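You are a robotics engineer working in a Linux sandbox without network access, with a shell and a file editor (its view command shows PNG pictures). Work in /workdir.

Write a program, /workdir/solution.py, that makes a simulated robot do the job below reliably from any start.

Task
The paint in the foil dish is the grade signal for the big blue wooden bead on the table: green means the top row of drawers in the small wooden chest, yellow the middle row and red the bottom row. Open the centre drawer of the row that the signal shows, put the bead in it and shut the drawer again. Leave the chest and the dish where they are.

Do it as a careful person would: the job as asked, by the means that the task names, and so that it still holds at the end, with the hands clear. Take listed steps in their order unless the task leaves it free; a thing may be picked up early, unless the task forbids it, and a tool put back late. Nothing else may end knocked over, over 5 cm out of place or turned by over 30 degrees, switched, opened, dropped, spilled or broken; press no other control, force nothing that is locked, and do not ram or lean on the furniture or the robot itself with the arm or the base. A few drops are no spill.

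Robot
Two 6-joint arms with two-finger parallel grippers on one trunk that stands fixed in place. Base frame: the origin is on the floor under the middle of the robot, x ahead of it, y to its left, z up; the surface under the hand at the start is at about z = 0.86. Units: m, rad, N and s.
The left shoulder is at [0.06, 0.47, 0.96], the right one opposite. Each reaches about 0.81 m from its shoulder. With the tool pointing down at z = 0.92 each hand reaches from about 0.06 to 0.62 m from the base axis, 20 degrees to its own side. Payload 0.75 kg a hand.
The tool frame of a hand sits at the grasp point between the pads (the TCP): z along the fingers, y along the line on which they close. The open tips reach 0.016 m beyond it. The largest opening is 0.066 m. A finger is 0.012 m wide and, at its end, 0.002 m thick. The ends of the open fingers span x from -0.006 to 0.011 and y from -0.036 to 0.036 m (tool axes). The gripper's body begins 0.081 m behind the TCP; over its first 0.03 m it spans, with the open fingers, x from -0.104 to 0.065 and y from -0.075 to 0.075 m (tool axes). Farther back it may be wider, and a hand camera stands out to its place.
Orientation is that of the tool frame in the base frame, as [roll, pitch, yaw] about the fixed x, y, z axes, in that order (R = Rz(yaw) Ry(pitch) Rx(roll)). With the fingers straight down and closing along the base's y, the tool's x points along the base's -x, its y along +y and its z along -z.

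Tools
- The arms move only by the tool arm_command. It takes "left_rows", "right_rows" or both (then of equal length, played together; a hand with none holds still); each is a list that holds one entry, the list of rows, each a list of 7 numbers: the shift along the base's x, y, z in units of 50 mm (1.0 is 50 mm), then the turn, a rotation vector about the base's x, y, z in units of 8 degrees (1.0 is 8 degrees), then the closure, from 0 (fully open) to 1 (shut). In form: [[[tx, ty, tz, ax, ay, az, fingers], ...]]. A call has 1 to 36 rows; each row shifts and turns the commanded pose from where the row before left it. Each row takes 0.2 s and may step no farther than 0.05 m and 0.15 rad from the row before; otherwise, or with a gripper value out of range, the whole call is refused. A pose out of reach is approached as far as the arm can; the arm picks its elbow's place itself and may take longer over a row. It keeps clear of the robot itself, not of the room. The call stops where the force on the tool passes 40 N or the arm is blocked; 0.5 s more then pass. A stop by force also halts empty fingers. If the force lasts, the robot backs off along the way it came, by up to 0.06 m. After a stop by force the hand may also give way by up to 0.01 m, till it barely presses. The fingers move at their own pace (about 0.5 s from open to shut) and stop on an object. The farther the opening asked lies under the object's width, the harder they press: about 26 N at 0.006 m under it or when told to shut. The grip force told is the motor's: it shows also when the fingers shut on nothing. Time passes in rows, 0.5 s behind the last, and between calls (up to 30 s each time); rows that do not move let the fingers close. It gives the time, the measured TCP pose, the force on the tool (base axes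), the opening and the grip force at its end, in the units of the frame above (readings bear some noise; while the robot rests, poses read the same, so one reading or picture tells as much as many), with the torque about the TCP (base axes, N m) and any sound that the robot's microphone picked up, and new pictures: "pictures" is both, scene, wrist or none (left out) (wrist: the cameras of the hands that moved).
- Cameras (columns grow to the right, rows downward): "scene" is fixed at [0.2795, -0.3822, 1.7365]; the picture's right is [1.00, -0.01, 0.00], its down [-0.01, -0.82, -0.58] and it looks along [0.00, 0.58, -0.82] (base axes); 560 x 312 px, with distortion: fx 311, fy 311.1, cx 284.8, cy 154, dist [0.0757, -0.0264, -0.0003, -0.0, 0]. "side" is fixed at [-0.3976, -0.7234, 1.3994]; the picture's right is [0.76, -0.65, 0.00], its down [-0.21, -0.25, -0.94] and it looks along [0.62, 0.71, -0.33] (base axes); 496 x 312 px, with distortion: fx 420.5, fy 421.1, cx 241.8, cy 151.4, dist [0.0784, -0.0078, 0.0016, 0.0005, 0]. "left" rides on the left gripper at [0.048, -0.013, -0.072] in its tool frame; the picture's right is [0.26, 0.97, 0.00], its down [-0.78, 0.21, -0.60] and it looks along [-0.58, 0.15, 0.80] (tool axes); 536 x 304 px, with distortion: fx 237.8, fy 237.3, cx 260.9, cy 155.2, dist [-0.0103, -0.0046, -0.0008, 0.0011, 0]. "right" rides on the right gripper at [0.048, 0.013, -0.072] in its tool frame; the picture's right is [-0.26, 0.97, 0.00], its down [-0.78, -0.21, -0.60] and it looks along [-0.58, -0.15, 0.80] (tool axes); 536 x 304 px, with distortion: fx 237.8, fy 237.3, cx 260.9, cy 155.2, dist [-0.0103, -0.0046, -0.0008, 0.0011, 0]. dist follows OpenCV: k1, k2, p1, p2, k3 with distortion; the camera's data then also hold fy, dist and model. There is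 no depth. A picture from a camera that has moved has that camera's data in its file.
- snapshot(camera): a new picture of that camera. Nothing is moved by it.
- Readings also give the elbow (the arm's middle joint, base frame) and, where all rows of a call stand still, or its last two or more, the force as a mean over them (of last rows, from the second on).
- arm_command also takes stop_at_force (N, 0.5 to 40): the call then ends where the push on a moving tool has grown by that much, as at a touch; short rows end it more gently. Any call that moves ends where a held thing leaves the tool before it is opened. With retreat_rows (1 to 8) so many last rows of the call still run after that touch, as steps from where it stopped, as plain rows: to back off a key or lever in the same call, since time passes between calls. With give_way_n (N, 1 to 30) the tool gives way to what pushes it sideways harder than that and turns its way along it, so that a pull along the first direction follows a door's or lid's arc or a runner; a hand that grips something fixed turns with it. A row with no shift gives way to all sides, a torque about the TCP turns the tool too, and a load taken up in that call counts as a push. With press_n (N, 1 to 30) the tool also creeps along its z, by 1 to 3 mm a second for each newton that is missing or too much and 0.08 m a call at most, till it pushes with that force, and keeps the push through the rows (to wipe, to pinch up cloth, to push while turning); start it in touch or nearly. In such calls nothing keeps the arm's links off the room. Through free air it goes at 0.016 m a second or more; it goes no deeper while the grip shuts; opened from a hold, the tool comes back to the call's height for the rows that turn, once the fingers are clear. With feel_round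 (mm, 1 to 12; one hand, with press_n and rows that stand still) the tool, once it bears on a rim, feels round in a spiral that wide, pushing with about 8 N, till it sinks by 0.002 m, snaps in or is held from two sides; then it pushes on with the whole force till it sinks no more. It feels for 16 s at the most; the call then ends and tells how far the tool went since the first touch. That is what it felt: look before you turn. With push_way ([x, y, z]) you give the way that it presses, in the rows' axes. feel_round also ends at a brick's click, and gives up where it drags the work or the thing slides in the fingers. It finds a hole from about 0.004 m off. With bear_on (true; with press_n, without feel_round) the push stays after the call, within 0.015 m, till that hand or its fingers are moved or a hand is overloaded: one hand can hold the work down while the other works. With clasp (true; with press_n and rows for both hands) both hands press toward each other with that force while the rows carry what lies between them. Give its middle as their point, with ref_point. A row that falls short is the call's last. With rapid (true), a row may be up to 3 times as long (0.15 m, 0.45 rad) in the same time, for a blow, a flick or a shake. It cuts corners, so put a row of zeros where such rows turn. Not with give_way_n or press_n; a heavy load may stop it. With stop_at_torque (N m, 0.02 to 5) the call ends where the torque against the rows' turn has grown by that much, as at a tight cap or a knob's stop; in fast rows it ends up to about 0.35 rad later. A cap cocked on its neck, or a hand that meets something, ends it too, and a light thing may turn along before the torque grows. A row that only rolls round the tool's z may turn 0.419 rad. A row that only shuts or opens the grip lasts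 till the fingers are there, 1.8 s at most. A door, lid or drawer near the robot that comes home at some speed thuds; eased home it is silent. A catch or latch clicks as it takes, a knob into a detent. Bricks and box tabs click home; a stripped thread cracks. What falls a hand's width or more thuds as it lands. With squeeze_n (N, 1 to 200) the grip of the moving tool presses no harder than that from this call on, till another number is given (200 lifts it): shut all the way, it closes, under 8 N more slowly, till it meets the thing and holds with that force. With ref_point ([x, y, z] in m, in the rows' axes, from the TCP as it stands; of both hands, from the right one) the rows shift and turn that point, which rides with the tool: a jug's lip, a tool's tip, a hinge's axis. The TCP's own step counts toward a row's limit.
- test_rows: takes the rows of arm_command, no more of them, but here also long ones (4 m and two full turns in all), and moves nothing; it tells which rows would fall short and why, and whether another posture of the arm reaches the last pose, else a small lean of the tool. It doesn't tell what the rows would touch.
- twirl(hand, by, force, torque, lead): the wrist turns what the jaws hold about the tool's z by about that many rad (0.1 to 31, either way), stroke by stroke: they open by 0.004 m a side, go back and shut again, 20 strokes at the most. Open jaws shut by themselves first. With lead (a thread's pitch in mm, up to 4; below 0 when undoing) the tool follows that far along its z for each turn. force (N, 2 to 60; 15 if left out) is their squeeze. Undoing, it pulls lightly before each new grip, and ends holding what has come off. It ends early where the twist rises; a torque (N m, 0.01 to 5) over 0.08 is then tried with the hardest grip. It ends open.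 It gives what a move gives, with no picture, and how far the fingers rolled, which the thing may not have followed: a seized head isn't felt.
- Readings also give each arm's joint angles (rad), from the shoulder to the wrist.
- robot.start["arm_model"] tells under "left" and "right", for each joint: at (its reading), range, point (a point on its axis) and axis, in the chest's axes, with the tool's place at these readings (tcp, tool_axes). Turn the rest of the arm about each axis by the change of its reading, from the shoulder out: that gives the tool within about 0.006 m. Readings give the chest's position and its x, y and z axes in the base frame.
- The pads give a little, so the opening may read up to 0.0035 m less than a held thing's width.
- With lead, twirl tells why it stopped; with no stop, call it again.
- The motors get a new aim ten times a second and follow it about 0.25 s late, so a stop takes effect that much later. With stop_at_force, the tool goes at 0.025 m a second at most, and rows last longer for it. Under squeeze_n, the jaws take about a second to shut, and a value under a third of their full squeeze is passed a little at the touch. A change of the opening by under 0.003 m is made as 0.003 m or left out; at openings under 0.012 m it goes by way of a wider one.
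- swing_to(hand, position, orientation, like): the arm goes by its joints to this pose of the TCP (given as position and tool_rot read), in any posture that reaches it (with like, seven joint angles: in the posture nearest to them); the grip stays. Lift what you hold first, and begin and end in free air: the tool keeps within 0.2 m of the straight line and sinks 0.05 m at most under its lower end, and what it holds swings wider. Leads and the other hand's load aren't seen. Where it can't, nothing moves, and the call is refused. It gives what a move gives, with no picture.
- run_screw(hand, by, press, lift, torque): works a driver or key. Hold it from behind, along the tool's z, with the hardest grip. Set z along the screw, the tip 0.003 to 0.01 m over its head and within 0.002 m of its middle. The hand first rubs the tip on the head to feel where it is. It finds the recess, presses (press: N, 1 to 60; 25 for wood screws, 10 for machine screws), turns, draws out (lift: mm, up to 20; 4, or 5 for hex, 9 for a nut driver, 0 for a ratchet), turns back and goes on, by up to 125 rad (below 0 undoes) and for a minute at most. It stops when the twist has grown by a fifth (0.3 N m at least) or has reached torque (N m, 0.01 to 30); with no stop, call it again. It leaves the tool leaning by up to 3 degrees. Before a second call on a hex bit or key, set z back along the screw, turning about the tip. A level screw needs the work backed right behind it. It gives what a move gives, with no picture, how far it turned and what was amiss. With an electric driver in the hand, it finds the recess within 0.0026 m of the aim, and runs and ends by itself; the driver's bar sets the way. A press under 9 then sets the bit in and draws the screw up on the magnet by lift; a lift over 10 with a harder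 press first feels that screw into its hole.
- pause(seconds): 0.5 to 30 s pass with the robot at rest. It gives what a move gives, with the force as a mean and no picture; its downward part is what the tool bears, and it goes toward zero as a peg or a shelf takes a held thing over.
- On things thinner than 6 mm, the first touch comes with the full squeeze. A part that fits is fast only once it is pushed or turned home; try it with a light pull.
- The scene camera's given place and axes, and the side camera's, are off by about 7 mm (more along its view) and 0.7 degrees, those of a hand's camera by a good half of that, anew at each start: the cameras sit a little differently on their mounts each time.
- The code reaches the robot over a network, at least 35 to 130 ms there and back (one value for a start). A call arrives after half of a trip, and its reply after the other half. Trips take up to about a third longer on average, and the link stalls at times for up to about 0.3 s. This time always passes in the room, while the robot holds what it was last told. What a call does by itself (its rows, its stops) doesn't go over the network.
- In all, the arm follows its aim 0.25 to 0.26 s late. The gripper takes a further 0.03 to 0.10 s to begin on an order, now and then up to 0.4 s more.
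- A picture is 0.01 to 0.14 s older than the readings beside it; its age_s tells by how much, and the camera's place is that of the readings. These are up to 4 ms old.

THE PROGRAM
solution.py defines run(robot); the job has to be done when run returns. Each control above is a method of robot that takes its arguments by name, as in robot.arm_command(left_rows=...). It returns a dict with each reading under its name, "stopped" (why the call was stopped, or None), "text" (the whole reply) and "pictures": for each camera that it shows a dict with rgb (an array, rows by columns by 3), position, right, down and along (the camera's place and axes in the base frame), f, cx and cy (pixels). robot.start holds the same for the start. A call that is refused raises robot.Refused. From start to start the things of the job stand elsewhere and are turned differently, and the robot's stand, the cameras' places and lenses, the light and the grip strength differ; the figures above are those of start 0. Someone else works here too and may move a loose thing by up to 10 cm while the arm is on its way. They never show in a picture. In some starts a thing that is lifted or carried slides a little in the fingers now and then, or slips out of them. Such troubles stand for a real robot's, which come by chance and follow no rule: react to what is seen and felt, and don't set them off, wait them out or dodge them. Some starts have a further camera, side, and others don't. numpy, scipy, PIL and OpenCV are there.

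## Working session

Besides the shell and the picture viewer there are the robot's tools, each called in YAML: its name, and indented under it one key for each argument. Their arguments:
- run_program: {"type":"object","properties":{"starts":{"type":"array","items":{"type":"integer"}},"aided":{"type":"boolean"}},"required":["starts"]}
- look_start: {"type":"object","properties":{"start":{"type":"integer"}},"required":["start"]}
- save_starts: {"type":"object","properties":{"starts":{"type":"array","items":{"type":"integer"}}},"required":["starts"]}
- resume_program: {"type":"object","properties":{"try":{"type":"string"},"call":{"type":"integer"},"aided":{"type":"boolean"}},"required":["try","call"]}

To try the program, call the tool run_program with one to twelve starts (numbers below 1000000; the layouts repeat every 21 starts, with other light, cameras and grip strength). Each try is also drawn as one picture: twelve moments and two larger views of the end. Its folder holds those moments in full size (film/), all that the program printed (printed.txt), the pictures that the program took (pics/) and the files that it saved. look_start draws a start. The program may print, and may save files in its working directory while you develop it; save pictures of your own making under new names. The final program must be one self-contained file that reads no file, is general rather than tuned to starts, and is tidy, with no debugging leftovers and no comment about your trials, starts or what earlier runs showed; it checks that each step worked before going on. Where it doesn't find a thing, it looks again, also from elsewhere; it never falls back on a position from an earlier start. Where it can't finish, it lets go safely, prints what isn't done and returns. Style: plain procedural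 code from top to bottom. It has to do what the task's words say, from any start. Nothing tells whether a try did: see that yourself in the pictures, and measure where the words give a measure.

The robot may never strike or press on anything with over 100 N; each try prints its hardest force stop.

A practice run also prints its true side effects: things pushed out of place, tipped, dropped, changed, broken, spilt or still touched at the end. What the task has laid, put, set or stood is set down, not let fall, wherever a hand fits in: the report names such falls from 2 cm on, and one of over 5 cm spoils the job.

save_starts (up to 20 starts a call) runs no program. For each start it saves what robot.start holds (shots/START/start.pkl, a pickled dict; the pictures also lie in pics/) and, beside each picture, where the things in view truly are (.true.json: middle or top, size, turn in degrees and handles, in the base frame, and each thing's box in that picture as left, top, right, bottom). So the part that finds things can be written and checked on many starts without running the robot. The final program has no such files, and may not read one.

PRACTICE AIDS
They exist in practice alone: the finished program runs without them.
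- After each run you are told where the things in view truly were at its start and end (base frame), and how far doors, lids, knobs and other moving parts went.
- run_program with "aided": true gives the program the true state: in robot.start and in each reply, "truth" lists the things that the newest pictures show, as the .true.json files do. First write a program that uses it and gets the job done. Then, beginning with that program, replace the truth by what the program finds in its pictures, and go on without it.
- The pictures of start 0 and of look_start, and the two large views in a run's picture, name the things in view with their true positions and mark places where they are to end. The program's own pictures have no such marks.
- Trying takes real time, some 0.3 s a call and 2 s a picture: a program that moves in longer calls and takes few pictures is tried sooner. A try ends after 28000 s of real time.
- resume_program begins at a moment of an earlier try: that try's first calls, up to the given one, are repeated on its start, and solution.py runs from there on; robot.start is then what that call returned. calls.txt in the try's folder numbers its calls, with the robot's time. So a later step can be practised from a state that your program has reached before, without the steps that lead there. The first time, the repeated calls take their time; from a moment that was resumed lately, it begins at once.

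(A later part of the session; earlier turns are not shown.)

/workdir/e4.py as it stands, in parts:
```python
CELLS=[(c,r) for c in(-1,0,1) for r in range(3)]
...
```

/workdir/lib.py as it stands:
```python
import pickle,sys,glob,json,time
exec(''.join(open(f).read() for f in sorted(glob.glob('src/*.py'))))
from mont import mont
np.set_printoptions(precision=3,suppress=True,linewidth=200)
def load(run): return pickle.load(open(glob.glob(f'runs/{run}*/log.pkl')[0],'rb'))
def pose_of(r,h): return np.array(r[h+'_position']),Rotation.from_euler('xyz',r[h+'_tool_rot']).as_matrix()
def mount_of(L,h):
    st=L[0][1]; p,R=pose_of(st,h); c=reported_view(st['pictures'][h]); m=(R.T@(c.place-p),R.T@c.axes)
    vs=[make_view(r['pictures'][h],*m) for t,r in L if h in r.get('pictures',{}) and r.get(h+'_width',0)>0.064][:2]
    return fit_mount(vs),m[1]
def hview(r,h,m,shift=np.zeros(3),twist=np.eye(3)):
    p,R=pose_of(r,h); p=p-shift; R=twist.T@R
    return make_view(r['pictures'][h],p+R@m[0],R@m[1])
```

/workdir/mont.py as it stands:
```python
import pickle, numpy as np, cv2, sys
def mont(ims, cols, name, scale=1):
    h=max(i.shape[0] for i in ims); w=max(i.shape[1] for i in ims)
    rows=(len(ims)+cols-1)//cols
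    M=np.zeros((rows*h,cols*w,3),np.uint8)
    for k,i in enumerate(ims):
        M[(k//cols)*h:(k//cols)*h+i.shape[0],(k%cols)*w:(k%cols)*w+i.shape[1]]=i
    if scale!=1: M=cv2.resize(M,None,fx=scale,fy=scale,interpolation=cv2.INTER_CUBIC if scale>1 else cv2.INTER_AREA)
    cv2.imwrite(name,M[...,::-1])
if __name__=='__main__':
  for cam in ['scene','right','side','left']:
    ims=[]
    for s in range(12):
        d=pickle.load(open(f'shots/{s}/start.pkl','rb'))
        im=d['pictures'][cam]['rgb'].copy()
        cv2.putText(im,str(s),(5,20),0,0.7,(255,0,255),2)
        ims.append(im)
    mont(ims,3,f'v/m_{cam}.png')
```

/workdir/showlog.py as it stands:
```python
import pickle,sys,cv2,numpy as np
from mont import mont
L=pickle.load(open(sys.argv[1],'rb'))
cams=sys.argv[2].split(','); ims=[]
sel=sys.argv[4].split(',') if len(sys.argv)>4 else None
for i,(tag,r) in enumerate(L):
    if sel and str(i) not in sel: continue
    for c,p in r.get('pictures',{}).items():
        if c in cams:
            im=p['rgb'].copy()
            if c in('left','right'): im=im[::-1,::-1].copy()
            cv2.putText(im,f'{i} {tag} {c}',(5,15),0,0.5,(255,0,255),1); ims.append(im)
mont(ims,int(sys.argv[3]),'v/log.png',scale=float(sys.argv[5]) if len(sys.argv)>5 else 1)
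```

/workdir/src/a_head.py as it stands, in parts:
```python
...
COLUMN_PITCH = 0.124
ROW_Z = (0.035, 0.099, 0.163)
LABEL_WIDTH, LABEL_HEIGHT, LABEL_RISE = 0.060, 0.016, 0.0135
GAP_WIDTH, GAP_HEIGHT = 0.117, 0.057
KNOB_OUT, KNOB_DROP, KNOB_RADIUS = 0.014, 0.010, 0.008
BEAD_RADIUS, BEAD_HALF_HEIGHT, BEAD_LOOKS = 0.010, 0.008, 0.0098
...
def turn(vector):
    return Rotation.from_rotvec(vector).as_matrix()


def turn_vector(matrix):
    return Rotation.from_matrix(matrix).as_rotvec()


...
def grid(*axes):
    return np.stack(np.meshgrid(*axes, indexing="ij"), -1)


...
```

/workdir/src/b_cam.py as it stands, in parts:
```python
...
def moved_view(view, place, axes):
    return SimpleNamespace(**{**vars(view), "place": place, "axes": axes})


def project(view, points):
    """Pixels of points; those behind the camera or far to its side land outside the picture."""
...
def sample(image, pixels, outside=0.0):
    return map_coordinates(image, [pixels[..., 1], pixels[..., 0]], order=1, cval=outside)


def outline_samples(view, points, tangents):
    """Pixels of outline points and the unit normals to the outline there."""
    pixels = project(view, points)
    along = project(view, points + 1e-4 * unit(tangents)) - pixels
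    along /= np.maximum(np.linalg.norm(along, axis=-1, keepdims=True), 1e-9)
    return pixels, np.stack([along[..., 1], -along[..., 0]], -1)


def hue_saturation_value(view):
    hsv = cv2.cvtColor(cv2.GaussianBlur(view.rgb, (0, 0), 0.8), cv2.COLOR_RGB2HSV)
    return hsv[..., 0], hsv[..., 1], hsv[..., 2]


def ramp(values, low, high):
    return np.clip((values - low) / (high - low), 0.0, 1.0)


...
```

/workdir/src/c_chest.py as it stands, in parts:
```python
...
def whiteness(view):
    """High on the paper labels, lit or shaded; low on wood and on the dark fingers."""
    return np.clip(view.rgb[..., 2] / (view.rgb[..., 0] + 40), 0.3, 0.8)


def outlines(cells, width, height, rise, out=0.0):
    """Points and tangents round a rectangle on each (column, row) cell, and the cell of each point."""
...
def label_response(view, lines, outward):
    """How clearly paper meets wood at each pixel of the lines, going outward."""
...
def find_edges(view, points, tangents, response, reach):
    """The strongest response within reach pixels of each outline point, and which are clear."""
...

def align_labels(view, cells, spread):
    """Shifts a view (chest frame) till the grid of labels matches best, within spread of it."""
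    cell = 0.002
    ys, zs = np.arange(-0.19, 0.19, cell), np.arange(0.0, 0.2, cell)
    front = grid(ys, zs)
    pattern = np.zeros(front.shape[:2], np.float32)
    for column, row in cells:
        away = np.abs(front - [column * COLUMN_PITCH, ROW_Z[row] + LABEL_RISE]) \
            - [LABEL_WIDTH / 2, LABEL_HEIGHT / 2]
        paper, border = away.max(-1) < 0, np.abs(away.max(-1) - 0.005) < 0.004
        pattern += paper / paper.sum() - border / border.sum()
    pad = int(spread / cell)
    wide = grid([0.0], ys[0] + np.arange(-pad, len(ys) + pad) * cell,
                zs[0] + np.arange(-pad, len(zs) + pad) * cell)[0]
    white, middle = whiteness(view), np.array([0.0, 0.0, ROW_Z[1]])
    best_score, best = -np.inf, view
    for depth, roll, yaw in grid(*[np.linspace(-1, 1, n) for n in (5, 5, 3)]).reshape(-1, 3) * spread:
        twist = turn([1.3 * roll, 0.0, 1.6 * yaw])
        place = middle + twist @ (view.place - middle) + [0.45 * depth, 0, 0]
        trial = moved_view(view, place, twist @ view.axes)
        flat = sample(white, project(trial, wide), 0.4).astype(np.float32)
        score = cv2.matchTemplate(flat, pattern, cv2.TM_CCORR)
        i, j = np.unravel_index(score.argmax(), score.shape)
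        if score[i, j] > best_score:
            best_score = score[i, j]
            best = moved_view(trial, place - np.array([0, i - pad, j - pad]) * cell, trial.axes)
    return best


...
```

View /workdir/v/log.png

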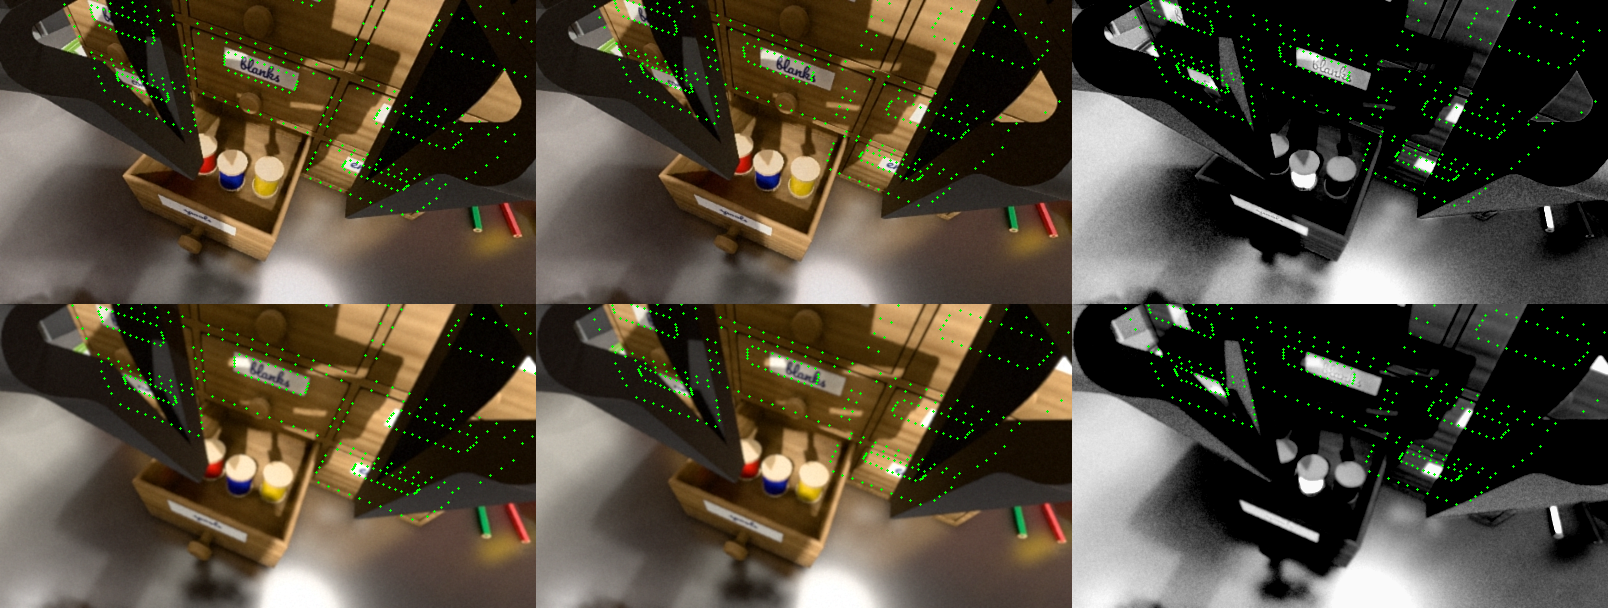

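```bash
cd /workdir && python - <<'E'
s=open('src/c_chest.py').read()
b=s.index("def align_labels")
new='''def align_front(view, cells, spread):
    """Poses within spread of a view's (chest frame) from which the front's pattern matches best."""
    cell = 0.002
    ys, zs = np.arange(-0.19, 0.19, cell), np.arange(0.0, 0.2, cell)
    front = grid(ys, zs)
    labels, gaps = np.zeros((2, len(ys), len(zs)), np.float32)
    for column, row in cells:
        offset = front - [column * COLUMN_PITCH, ROW_Z[row]]
        away = (np.abs(offset - [0, LABEL_RISE]) - [LABEL_WIDTH / 2, LABEL_HEIGHT / 2]).max(-1)
        paper, border = away < 0, np.abs(away - 0.005) < 0.004
        labels += paper / paper.sum() - border / border.sum()
        line = ramp(np.abs((np.abs(offset) - [GAP_WIDTH / 2, GAP_HEIGHT / 2]).max(-1)), 0.004, 0.0)
        gaps += line / line.sum()
    gaps -= cv2.GaussianBlur(gaps, (0, 0), 5)
    pad = int(spread / cell)
    wide = grid([0.0], ys[0] + np.arange(-pad, len(ys) + pad) * cell,
                zs[0] + np.arange(-pad, len(zs) + pad) * cell)[0]
    red = np.log(cv2.GaussianBlur(view.rgb[..., 0], (0, 0), 0.7) + 10)
    closed = cv2.morphologyEx(red, cv2.MORPH_CLOSE, np.ones((7, 7)))
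    dark = cv2.GaussianBlur(ramp(closed - red, 0.08, 0.3) * (closed > np.log(50)), (0, 0), 1.0)
    white, middle = whiteness(view), np.array([0.0, 0.0, ROW_Z[1]])
    matches = []
    for depth, roll, yaw in grid(*[np.linspace(-1, 1, n) for n in (5, 5, 3)]).reshape(-1, 3) * spread:
        twist = turn([1.3 * roll, 0.0, 1.6 * yaw])
        place = middle + twist @ (view.place - middle) + [0.45 * depth, 0, 0]
        pixels = project(moved_view(view, place, twist @ view.axes), wide)
        score = (cv2.matchTemplate(sample(white, pixels, 0.4).astype(np.float32), labels, cv2.TM_CCORR)
                 + cv2.matchTemplate(sample(dark, pixels).astype(np.float32), gaps, cv2.TM_CCORR) * GW)
        i, j = np.unravel_index(score.argmax(), score.shape)
        matches.append((score[i, j], place - np.array([0, i - pad, j - pad]) * cell, twist @ view.axes))
    return [moved_view(view, place, axes) for _, place, axes in sorted(matches, key=lambda match: -match[0])]


def refine_front(start, view, cells, spread):
    """Draws a pose onto the labels' edges and the gaps: the pose, and the cell of each point that fits."""
    *labels, label_owners = outlines(cells, LABEL_WIDTH, LABEL_HEIGHT, LABEL_RISE)
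    *gaps, gap_owners = outlines(cells, GAP_WIDTH, GAP_HEIGHT, 0.0)
    points = np.r_[labels[0], gaps[0]]
    on_label = np.arange(len(points)) < len(label_owners)

    def pose(change):
        return moved_view(view, start.place + change[:3], turn(change[3:6]) @ start.axes)

    def misfit(change):
        moved = pose(change)
        misses = ((project(moved, points) - edges) * normals).sum(1) + change[6] * on_label
        drift = np.r_[(moved.place - view.place) / (0.5 * spread),
                      turn_vector(moved.axes @ view.axes.T) / (1.5 * spread), change[6]]
        return np.r_[misses * found, 0.5 * drift]

    change = np.zeros(7)
    for reach, gap_reach in ((6.0, 0.0), (5.0, 4.0), (3.0, 4.0), (2.5, 3.0), (2.0, 2.0)):
        edges, normals, found = map(np.concatenate, zip(
            find_edges(pose(change), *labels, label_response, reach),
            find_edges(pose(change), *gaps, gap_response, gap_reach)))
        change = least_squares(misfit, change, loss="cauchy", f_scale=reach / 4,
                               x_scale=[0.001] * 3 + [0.005] * 3 + [1]).x
    fits = found & (np.abs(misfit(change)[:len(points)]) < 0.9)
    return pose(change), label_owners[fits[on_label]], gap_owners[fits[~on_label]]


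def fit_front(view, cells, spread):
    """The true pose of a view (chest frame) and the cells whose labels bear it out; none if in doubt."""
    fits = [refine_front(start, view, cells, spread) for start in [view] + align_front(view, cells, spread)[:3]]
    fitted, labels, gaps = max(fits, key=lambda fit: len(fit[1]) + len(fit[2]))
    fitted.n = len(labels), len(gaps)
    if len(labels) + len(gaps) < 70:
        return fitted, []
    return fitted, [cell for cell in cells if (labels == cell).all(1).sum() >= 9]

GW=2
'''
open('src/c_chest.py','w').write(s[:b]+new)
E
cat > t13.py <<'E'
from lib import *
O=np.array([0.465,0.04,0.86]); CELLS=[(c,r) for c in(-1,0,1) for r in range(3)]
REF=[]
for s in(4,21,30,7):
    L=load(f'006_start{s}'); m=mount_of(L,'left'); sh=np.zeros(3); tw=np.eye(3); first=True
    for i,(tag,r) in enumerate(L):
        if tag in('front','drawer') and r.get('pictures'):
            v=hview(r,'left',m,sh,tw); cs=CELLS if tag=='front' else [c for c in CELLS if c!=(0,0)]
            t=time.time(); f,ok=fit_front(moved_view(v,v.place-O,v.axes),cs,0.07 if first else 0.025); first=False
            R=f.axes@m[1].T; p=f.place+O-R@m[0]; pr,Rr=pose_of(r,'left'); a,b=pr-p,Rr@R.T
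            if i>30: print(s,i,len(ok),np.array(f.n),(a*1000).round(1),np.degrees(turn_vector(b)).round(1),round(time.time()-t,1))
            if len(ok)>=1: sh,tw=a,b; REF.append((s,i,f,cs))
pickle.dump(REF,open('ref.pkl','wb'))
E
cat > t15.py <<'E'
from lib import *
REF=pickle.load(open('ref.pkl','rb'))
for GW in map(float,sys.argv[1:]):
  rng=np.random.default_rng(0); bad=[];n=0
  for s,i,f,cs in REF:
    for k in range(2):
        sp=0.07 if i==9 else 0.025
        v=moved_view(f,f.place+rng.uniform(-1,1,3)*([0.03,0.04,0.015] if i==9 else [0.012,0.014,0.008]),turn(rng.uniform(-1,1,3)*np.radians([6,4,7] if i==9 else [2.5,2,2.5]))@f.axes)
        g,ok=fit_front(v,cs,sp); e=np.linalg.norm(g.place-f.place); n+=1
        if e>0.002 or not ok: bad.append((s,i,round(float(e)*1000),len(ok),g.n,f.n))
  print(GW,n,bad)
E
python t13.py; (python t15.py 1 4 & python t15.py 2 0; wait)
```

```text
4 31 3 [56 54] [-2.3 -9.9 -1.1] [ 0.4 -4.8 -3.3] 0.7
4 33 3 [66 40] [ -0.7 -10.2   0.1] [ 0.7 -4.5 -4. ] 0.6
4 35 3 [72 39] [ -3.3 -10.2  -0.8] [ 0.3 -5.1 -3.1] 0.6
21 31 4 [63 53] [-1.6 -2.7  3.4] [-2.6  1.6 -2.3] 0.6
21 33 4 [67 55] [-2.  -3.2  3.4] [-2.7  1.6 -2. ] 0.6
21 35 4 [60 56] [-2.2 -2.5  5.2] [-2.7  0.9 -2.3] 0.6
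30 31 3 [62 37] [-0.2 -0.9  0.8] [-1.1  0.8  1.3] 0.6
30 33 3 [65 36] [-0.6 -1.5  0.7] [-1.3  0.7  1.5] 0.6
30 35 3 [64 38] [-0.7 -0.8  1. ] [-1.2  0.7  1.3] 0.6
7 31 5 [102  79] [ -4.8 -16.2   6.5] [ 6.8 -2.5 -7.3] 0.7
7 33 5 [ 92 102] [ 2.4 -8.9  5.5] [ 4.9 -3.1 -7.6] 0.6
7 35 2 [62 53] [ 3.2 -4.5  0.3] [ 3.2 -3.  -7.4] 0.7
7 37 3 [60 44] [ 3.5 -3.7  0.6] [ 3.2 -2.8 -8.3] 0.5
7 39 3 [66 48] [ 2.8 -4.6 -0.8] [ 3.  -4.1 -7.4] 0.6
2.0 66 []
0.0 66 []
1.0 66 []
4.0 66 []
```

```bash
cd /workdir && sed -i 's/ \* GW)/ * 2)/; /^GW=2/d' src/c_chest.py && cat >> src/c_chest.py <<'E'

def drawer_out(view, row):
    """How far the centre drawer of a row stands out, from its label in a fitted view; None if unseen."""
    points, tangents, _ = outlines([(0, row)], LABEL_WIDTH, LABEL_HEIGHT, LABEL_RISE)
    outs = np.arange(-0.004, DRAWER_TRAVEL + 0.005, 0.00025)
    pixels, normals = outline_samples(view, points - outs[:, None, None] * [1, 0, 0], tangents)
    strength = label_response(view, pixels, normals)
    best = np.sqrt(np.clip(strength, 0, None)).mean(1).argmax()
    return outs[best] if np.mean(strength[best] > 1) > 0.5 else None

E
sed -i 's/^KNOB_OUT/DRAWER_TRAVEL = 0.110\nKNOB_OUT/' src/a_head.py
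cat > t16.py <<'E'
from lib import *
REF=pickle.load(open('ref.pkl','rb'))
for s,i,f,cs in REF: print(s,i,[None if (o:=drawer_out(f,r)) is None else round(float(o)*1000,1) for r in range(3)],end=' | ')
ims=[]
for s,i,f,cs in REF:
    if (s,i) in((4,31),(21,31),(30,31),(7,35)):
        h,sa,v=hue_saturation_value(f)
        for im in(f.rgb,np.dstack([np.clip((h-10)*5,0,255)]*3),np.dstack([sa*255]*3)):
            ims.append(cv2.resize(im.astype(np.uint8)[::-1,::-1][130:300,170:400],None,fx=2,fy=2))
        P=np.array([[-0.085,0,0.011],[-0.075,0,0.011],[-0.066,0.016,0.011],[-0.01,0.016,0.011],[-0.045,0,0.047],[-0.042,-0.032,0.047],[-0.054,-0.032,0.025]])
        px=project(f,P); print('\n',sample(h,px).round(),sample(sa,px).round(2),sample(v,px).round())
mont(ims,3,'v/log.png')
E
python t16.py; cat runs/005_start3/printed.txt | grep -c look; python - <<'E'
import pickle
L=pickle.load(open('/workdir/runs/005_start3/log.pkl','rb'))
print([(i,t) for i,(t,r) in enumerate(L) if r.get('pictures')])
E
```

```text
4 9 [0.0, 0.5, 0.8] | 4 11 [1.0, 1.8, 0.5] | 4 13 [2.8, 0.8, None] | 4 27 [102.3, 0.5, 0.5] | 4 29 [100.8, 1.0, 3.8] | 4 31 [100.5, 0.3, None] | 4 33 [100.8, 0.3, None] | 4 35 [100.3, 0.0, None] | 21 9 [0.3, 0.5, 0.5] | 21 11 [0.8, 1.5, 0.5] | 21 13 [1.8, 0.5, None] | 21 18 [0.8, None, None] | 21 27 [100.5, 0.5, 0.5] | 21 29 [100.0, 0.5, 3.3] | 21 31 [99.8, 0.3, None] | 21 33 [99.5, 0.0, None] | 21 35 [99.5, 0.8, None] | 30 9 [0.8, 0.5, 1.0] | 30 11 [2.0, 1.8, 0.8] | 30 13 [2.8, 0.8, None] | 30 27 [102.5, 0.8, 0.5] | 30 29 [99.8, 1.0, 5.8] | 30 31 [99.3, 0.3, None] | 30 33 [99.3, 0.0, None] | 30 35 [99.3, 0.3, None] | 7 9 [0.0, 0.3, 0.3] | 7 11 [0.8, 1.5, 0.5] | 7 13 [1.5, 0.5, None] | 7 31 [101.8, 0.5, 0.5] | 7 33 [101.0, 0.5, 4.3] | 7 35 [100.8, 0.3, 0.3] | 7 37 [100.0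, 0.0, None] | 7 39 [100.5, 0.0, None] | 
 [30. 29. 27. 32. 32. 32. 42.] [0.42 0.82 0.83 0.47 0.2  0.21 0.56] [228.  67.  68. 190. 245. 246. 223.]

 [31. 30. 28. 33. 34. 34. 40.] [0.5  0.91 0.93 0.52 0.24 0.26 0.48] [ 97.  61.  58. 162. 227. 225. 189.]

 [35. 34. 32. 34. 45. 43. 38.] [0.22 0.84 0.89 0.5  0.21 0.22 0.82] [153.  74.  68. 183. 254. 255.  69.]

 [36. 31. 30. 35. 51. 51. 45.] [0.3  0.77 0.8  0.46 0.19 0.2  0.6 ] [118.  64.  61. 189. 255. 255. 235.]
25
[(0, 'start'), (2, ''), (4, ''), (5, ''), (7, 'row1'), (9, 'row1'), (13, 'row1'), (15, 'row1'), (17, 'row1'), (23, 'row1'), (24, 'row1'), (26, 'row1'), (28, 'row1'), (30, 'row1'), (32, 'row1'), (35, 'row1'), (52, 'row1'), (54, 'row2'), (56, 'row2'), (60, 'row2'), (62, 'row2'), (64, 'row2'), (70, 'row2'), (71, 'row2'), (73, 'row2'), (75, 'row2'), (77, 'row2'), (79, 'row2'), (82, 'row2'), (96, 'row2'), (98, 'row0'), (100, 'row0'), (102, 'row0'), (103, 'row0'), (105, 'row0'), (111, 'row0'), (112, 'row0'), (114, 'row0'), (116, 'row0'), (118, 'row0'), (120, 'row0'), (123, 'row0'), (137, 'row0')]
```

View /workdir/v/log.png

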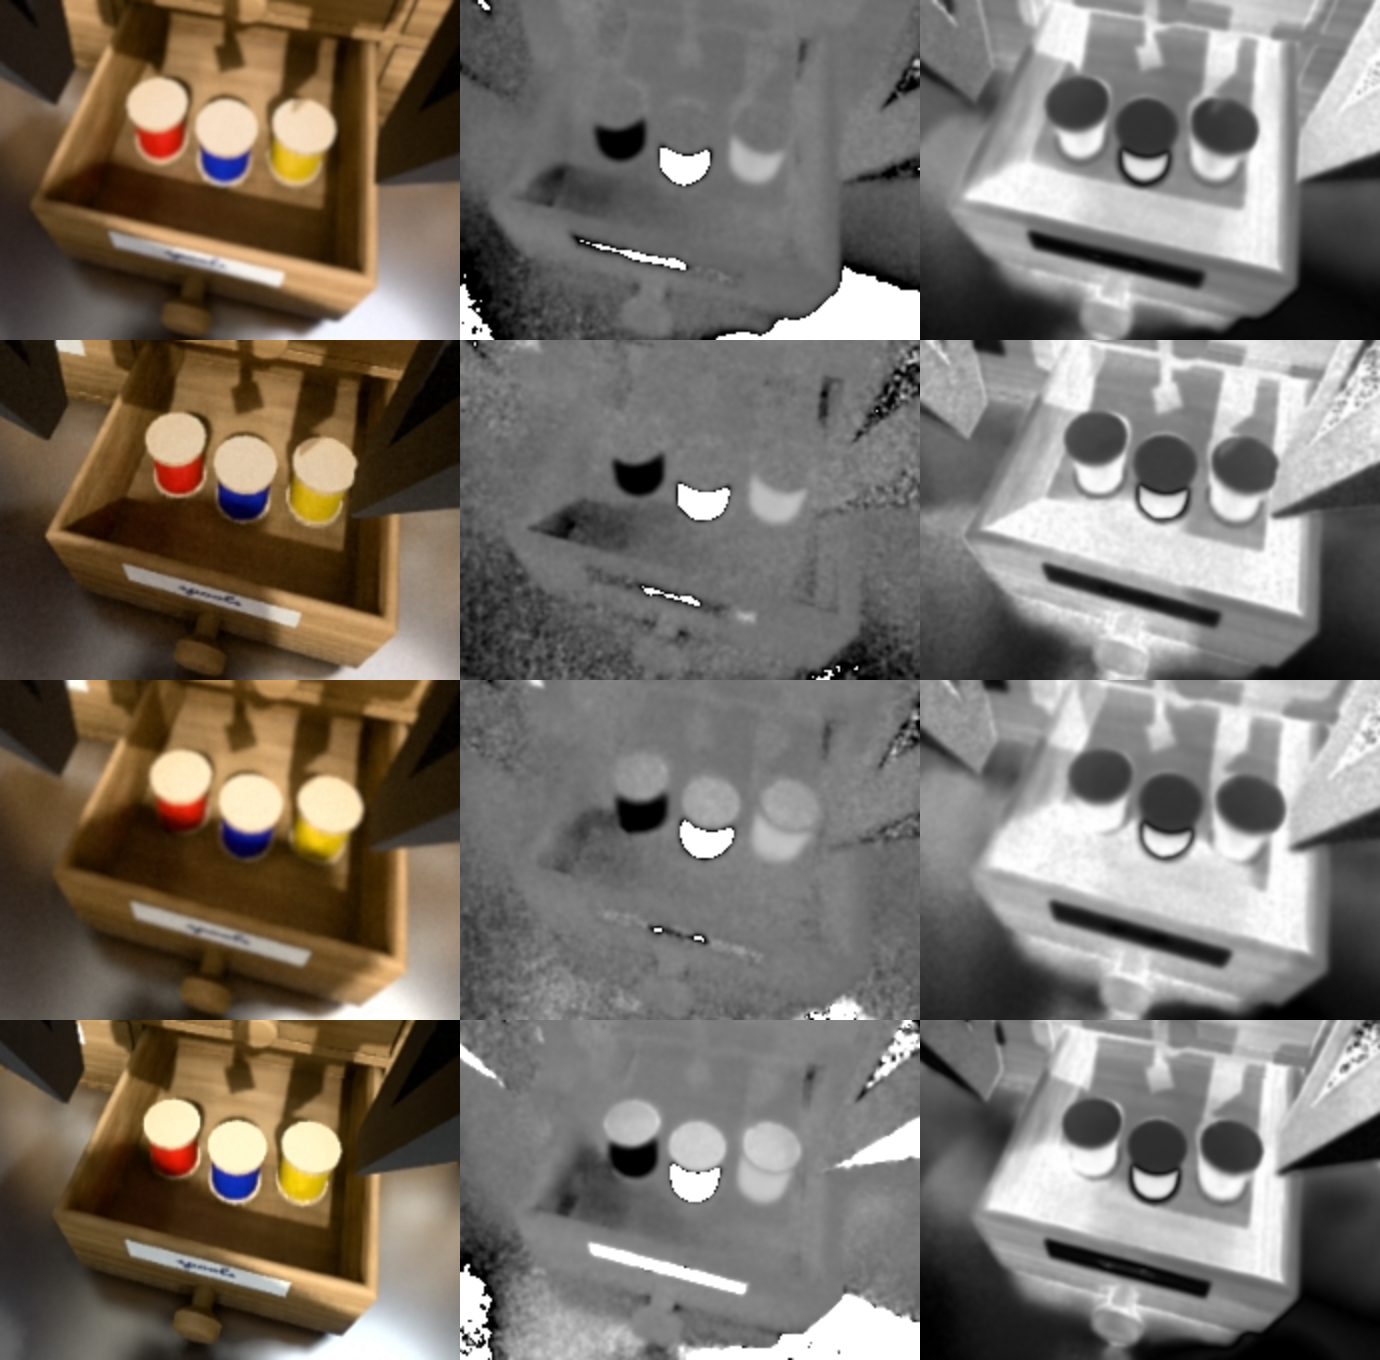

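```bash
cd /workdir && python showlog.py runs/005_start3/log.pkl left 3 26,28,30,32,35,73,75,77,79 1.0
```

```text
(no output)
```

View /workdir/v/log.png

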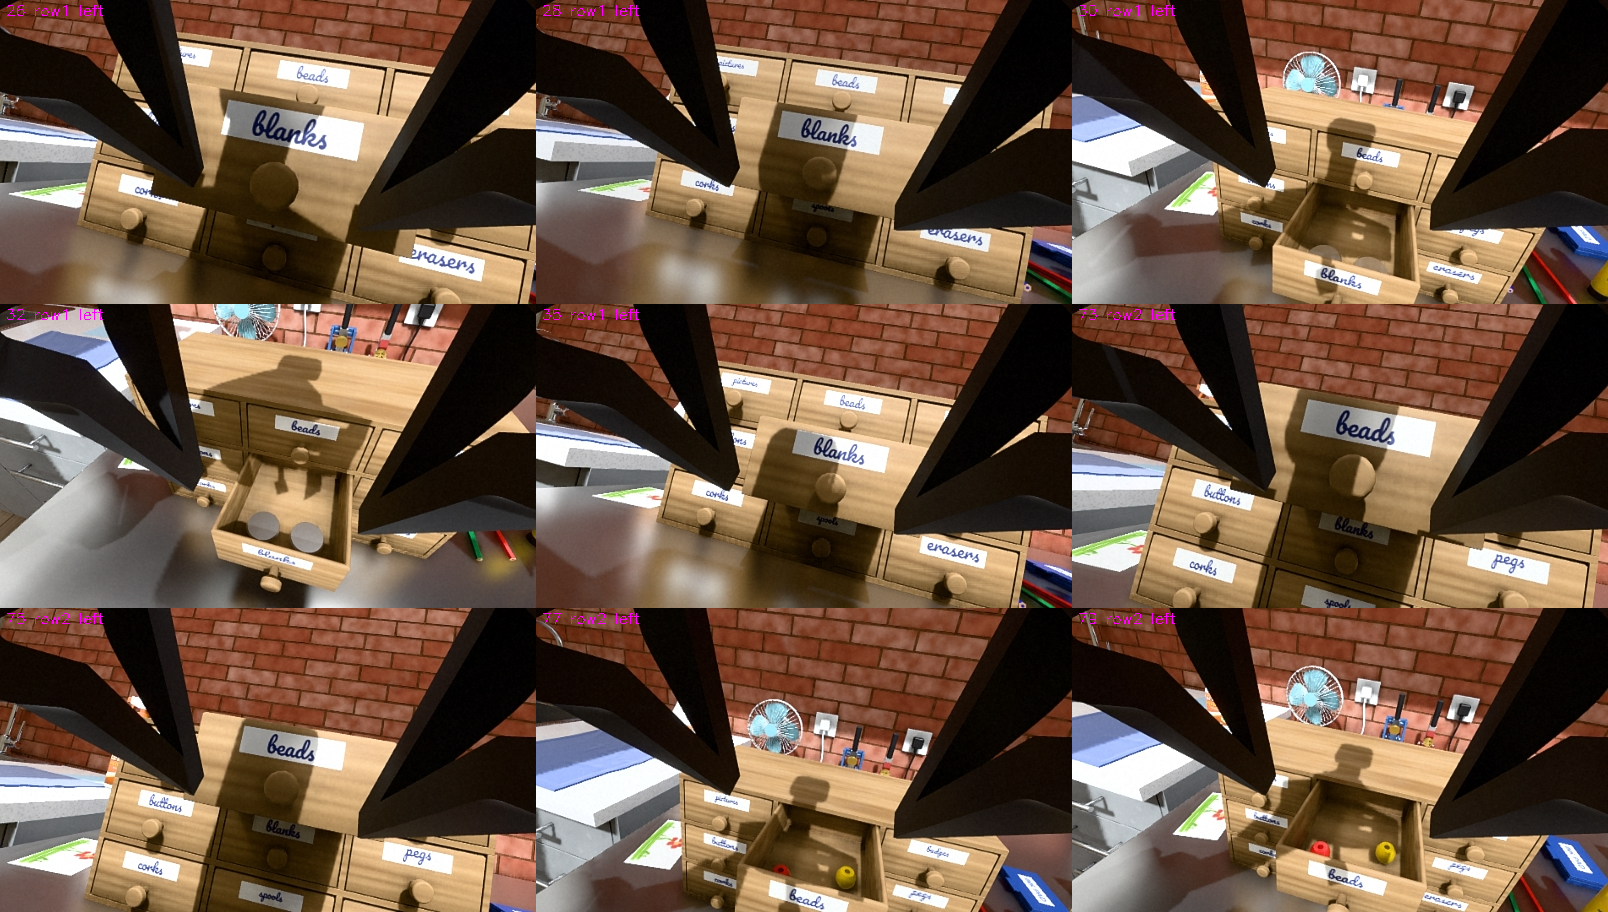

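```bash
cd /workdir && sed -n 12,50p e3.py
```

```text
    try:
        move(state,'right',np.array([0.22,-0.30,1.2]),attitude(0,0,0)); look(state,'right')
        h='left'
        move(state,h,np.array([0.25,0.04,1.1]),attitude(35)); v=look(state,h)
        m=state.mount[h]; state.mount[h]=(fit_mount([moved_view(v,*m)]),m[1]); print('mount',(state.mount[h][0]-m[0])*1000)
        relook(state,h,CELLS,0.07)
        for row in (1,2,0):
            robot.tag=f'row{row}'
            A=attitude(56); knob=O+[-KNOB_OUT,0,ROW_Z[row]-KNOB_DROP]; G=knob-A@[0.003,0,0.007]
            move(state,h,G+[-0.10,0,0.04],A); relook(state,h,CELLS,0.02)
            move(state,h,G+[-0.03,0,0.005],A); relook(state,h,CELLS,0.02)
            print(settle(state,h,G+[-0.03,0,0])); rep(state,h,'pre')
            nudge(state,h,np.array([0.026,0,0])); rep(state,h,'near'); relook(state,h,CELLS,0.01)
            print(settle(state,h,G)); rep(state,h,'at'); relook(state,h,CELLS,0.01)
            set_fingers(state,h,0); rep(state,h,'grip'); look(state,h)
            for k in range(5):
                nudge(state,h,np.array([-0.021,0,0]),step=0.007); rep(state,h,'pull')
            look(state,h); robot.snapshot(camera='scene'); 
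            set_fingers(state,h,0.066); rep(state,h,'open'); look(state,h)
            p=true_pose(state,h)[0]; nudge(state,h,np.array([-0.03,0,0.01])); look(state,h)
            move(state,h,O+[-0.15,0,0.17+0.064*row],attitude(30)); relook(state,h,[c for c in CELLS if c!=(0,row)],0.02)
            move(state,h,O+[-0.12,0,0.22+0.03*row],attitude(5)); relook(state,h,[c for c in CELLS if c!=(0,row)],0.02)
            move(state,h,O+[-0.17,0,0.2],attitude(30))
            move(state,h,p+[-0.04,0,0.005],A); relook(state,h,[c for c in CELLS if c!=(0,row)],0.02)
            settle(state,h,p+[-0.03,0,0]); nudge(state,h,np.array([0.026,0,0])); settle(state,h,p); rep(state,h,'at')
            set_fingers(state,h,0); rep(state,h,'grip')
            for k in range(4):
                nudge(state,h,np.array([0.024,0,0]),step=0.007); rep(state,h,'push')
            for k in range(5):
                nudge(state,h,np.array([0.004,0,0]),step=0.004); rep(state,h,'push')
            set_fingers(state,h,0.066); rep(state,h,'open'); nudge(state,h,np.array([-0.05,0,0.01])); relook(state,h,CELLS,0.02)
        move(state,h,np.array([0.25,0.2,1.15]),attitude(20))
    finally: save()
```

```bash
cd /workdir && python - <<'E'
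import pickle,numpy as np
for s in(0,17):
    d=pickle.load(open(f'shots/{s}/start.pkl','rb'))
    print([k for k in d if k not in('pictures','text')]) if s==0 else 0
    m=d['arm_model']['left']; print(type(m), m.keys() if isinstance(m,dict) else '')
    print(str(m)[:1500] if s==0 else str(m)[:300])
print(set(str(pickle.load(open(f'shots/{s}/start.pkl','rb'))['arm_model']['right']['joints'][1]['point']) for s in range(40)) if 'joints' in m else '')
print(np.ptp([pickle.load(open(f'shots/{s}/start.pkl','rb'))['chest position'] for s in range(40)],axis=0))
E
```

```text
['stopped', 'time', 'left_position', 'left_tool_rot', 'left_contact_force', 'left_moment', 'left_width', 'left_grasp_force', 'left_joint angles', 'left_elbow', 'right_position', 'right_tool_rot', 'right_contact_force', 'right_moment', 'right_width', 'right_grasp_force', 'right_joint angles', 'right_elbow', 'chest position', 'chest axes', 'arm_model']
<class 'dict'> dict_keys(['at', 'range', 'point', 'axis', 'slides', 'tcp', 'tool_axes'])
{'at': [0.00192, -0.32201, 0.0, 1.52804, -0.00087, 1.94308, 0.00314], 'range': [[-3.05433, 3.05433], [-1.81514, 1.22173], [0.0, 0.0], [0.03491, 3.10669], [-3.05433, 3.05433], [-1.8326, 2.19911], [-3.05433, 3.05433]], 'point': [[0.06, 0.47, -0.0481], [0.06, 0.47, 0.0], [0.06, 0.47, 0.0], [0.0215, 0.4701, 0.3034], [0.2084, 0.4697, 0.3748], [0.3018, 0.4695, 0.4105], [0.301, 0.4696, 0.3057]], 'axis': [[0.0, 0.0, -1.0], [0.0019, 1.0, 0.0], [0.0, 0.0, 0.0], [0.0019, 1.0, 0.0], [-0.9342, 0.0018, -0.3568], [0.0016, 1.0, 0.0007], [0.0075, -0.0008, 1.0]], 'slides': [False, False, False, False, False, False, False], 'tcp': [0.3004, 0.4697, 0.2107], 'tool_axes': [[-1.0, -0.0023, 0.0067], [-0.0023, 1.0, 0.0008], [-0.0067, 0.0008, -1.0]]}
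<class 'dict'> dict_keys(['at', 'range', 'point', 'axis', 'slides', 'tcp', 'tool_axes'])
{'at': [-0.00209, -0.32289, 0.00017, 1.53205, 0.00087, 1.94028, -0.00419], 'range': [[-3.05433, 3.05433], [-1.81514, 1.22173], [0.0, 0.0], [0.03491, 3.10669], [-3.05433, 3.05433], [-1.8326, 2.19911], [-3.05433, 3.05433]], 'point': [[0.06, 0.47, -0.048], [0.06, 0.47, 0.0], [0.06, 0.47, 0.0], [0.0213,

[0.0003 0.0004 0.0004]
```

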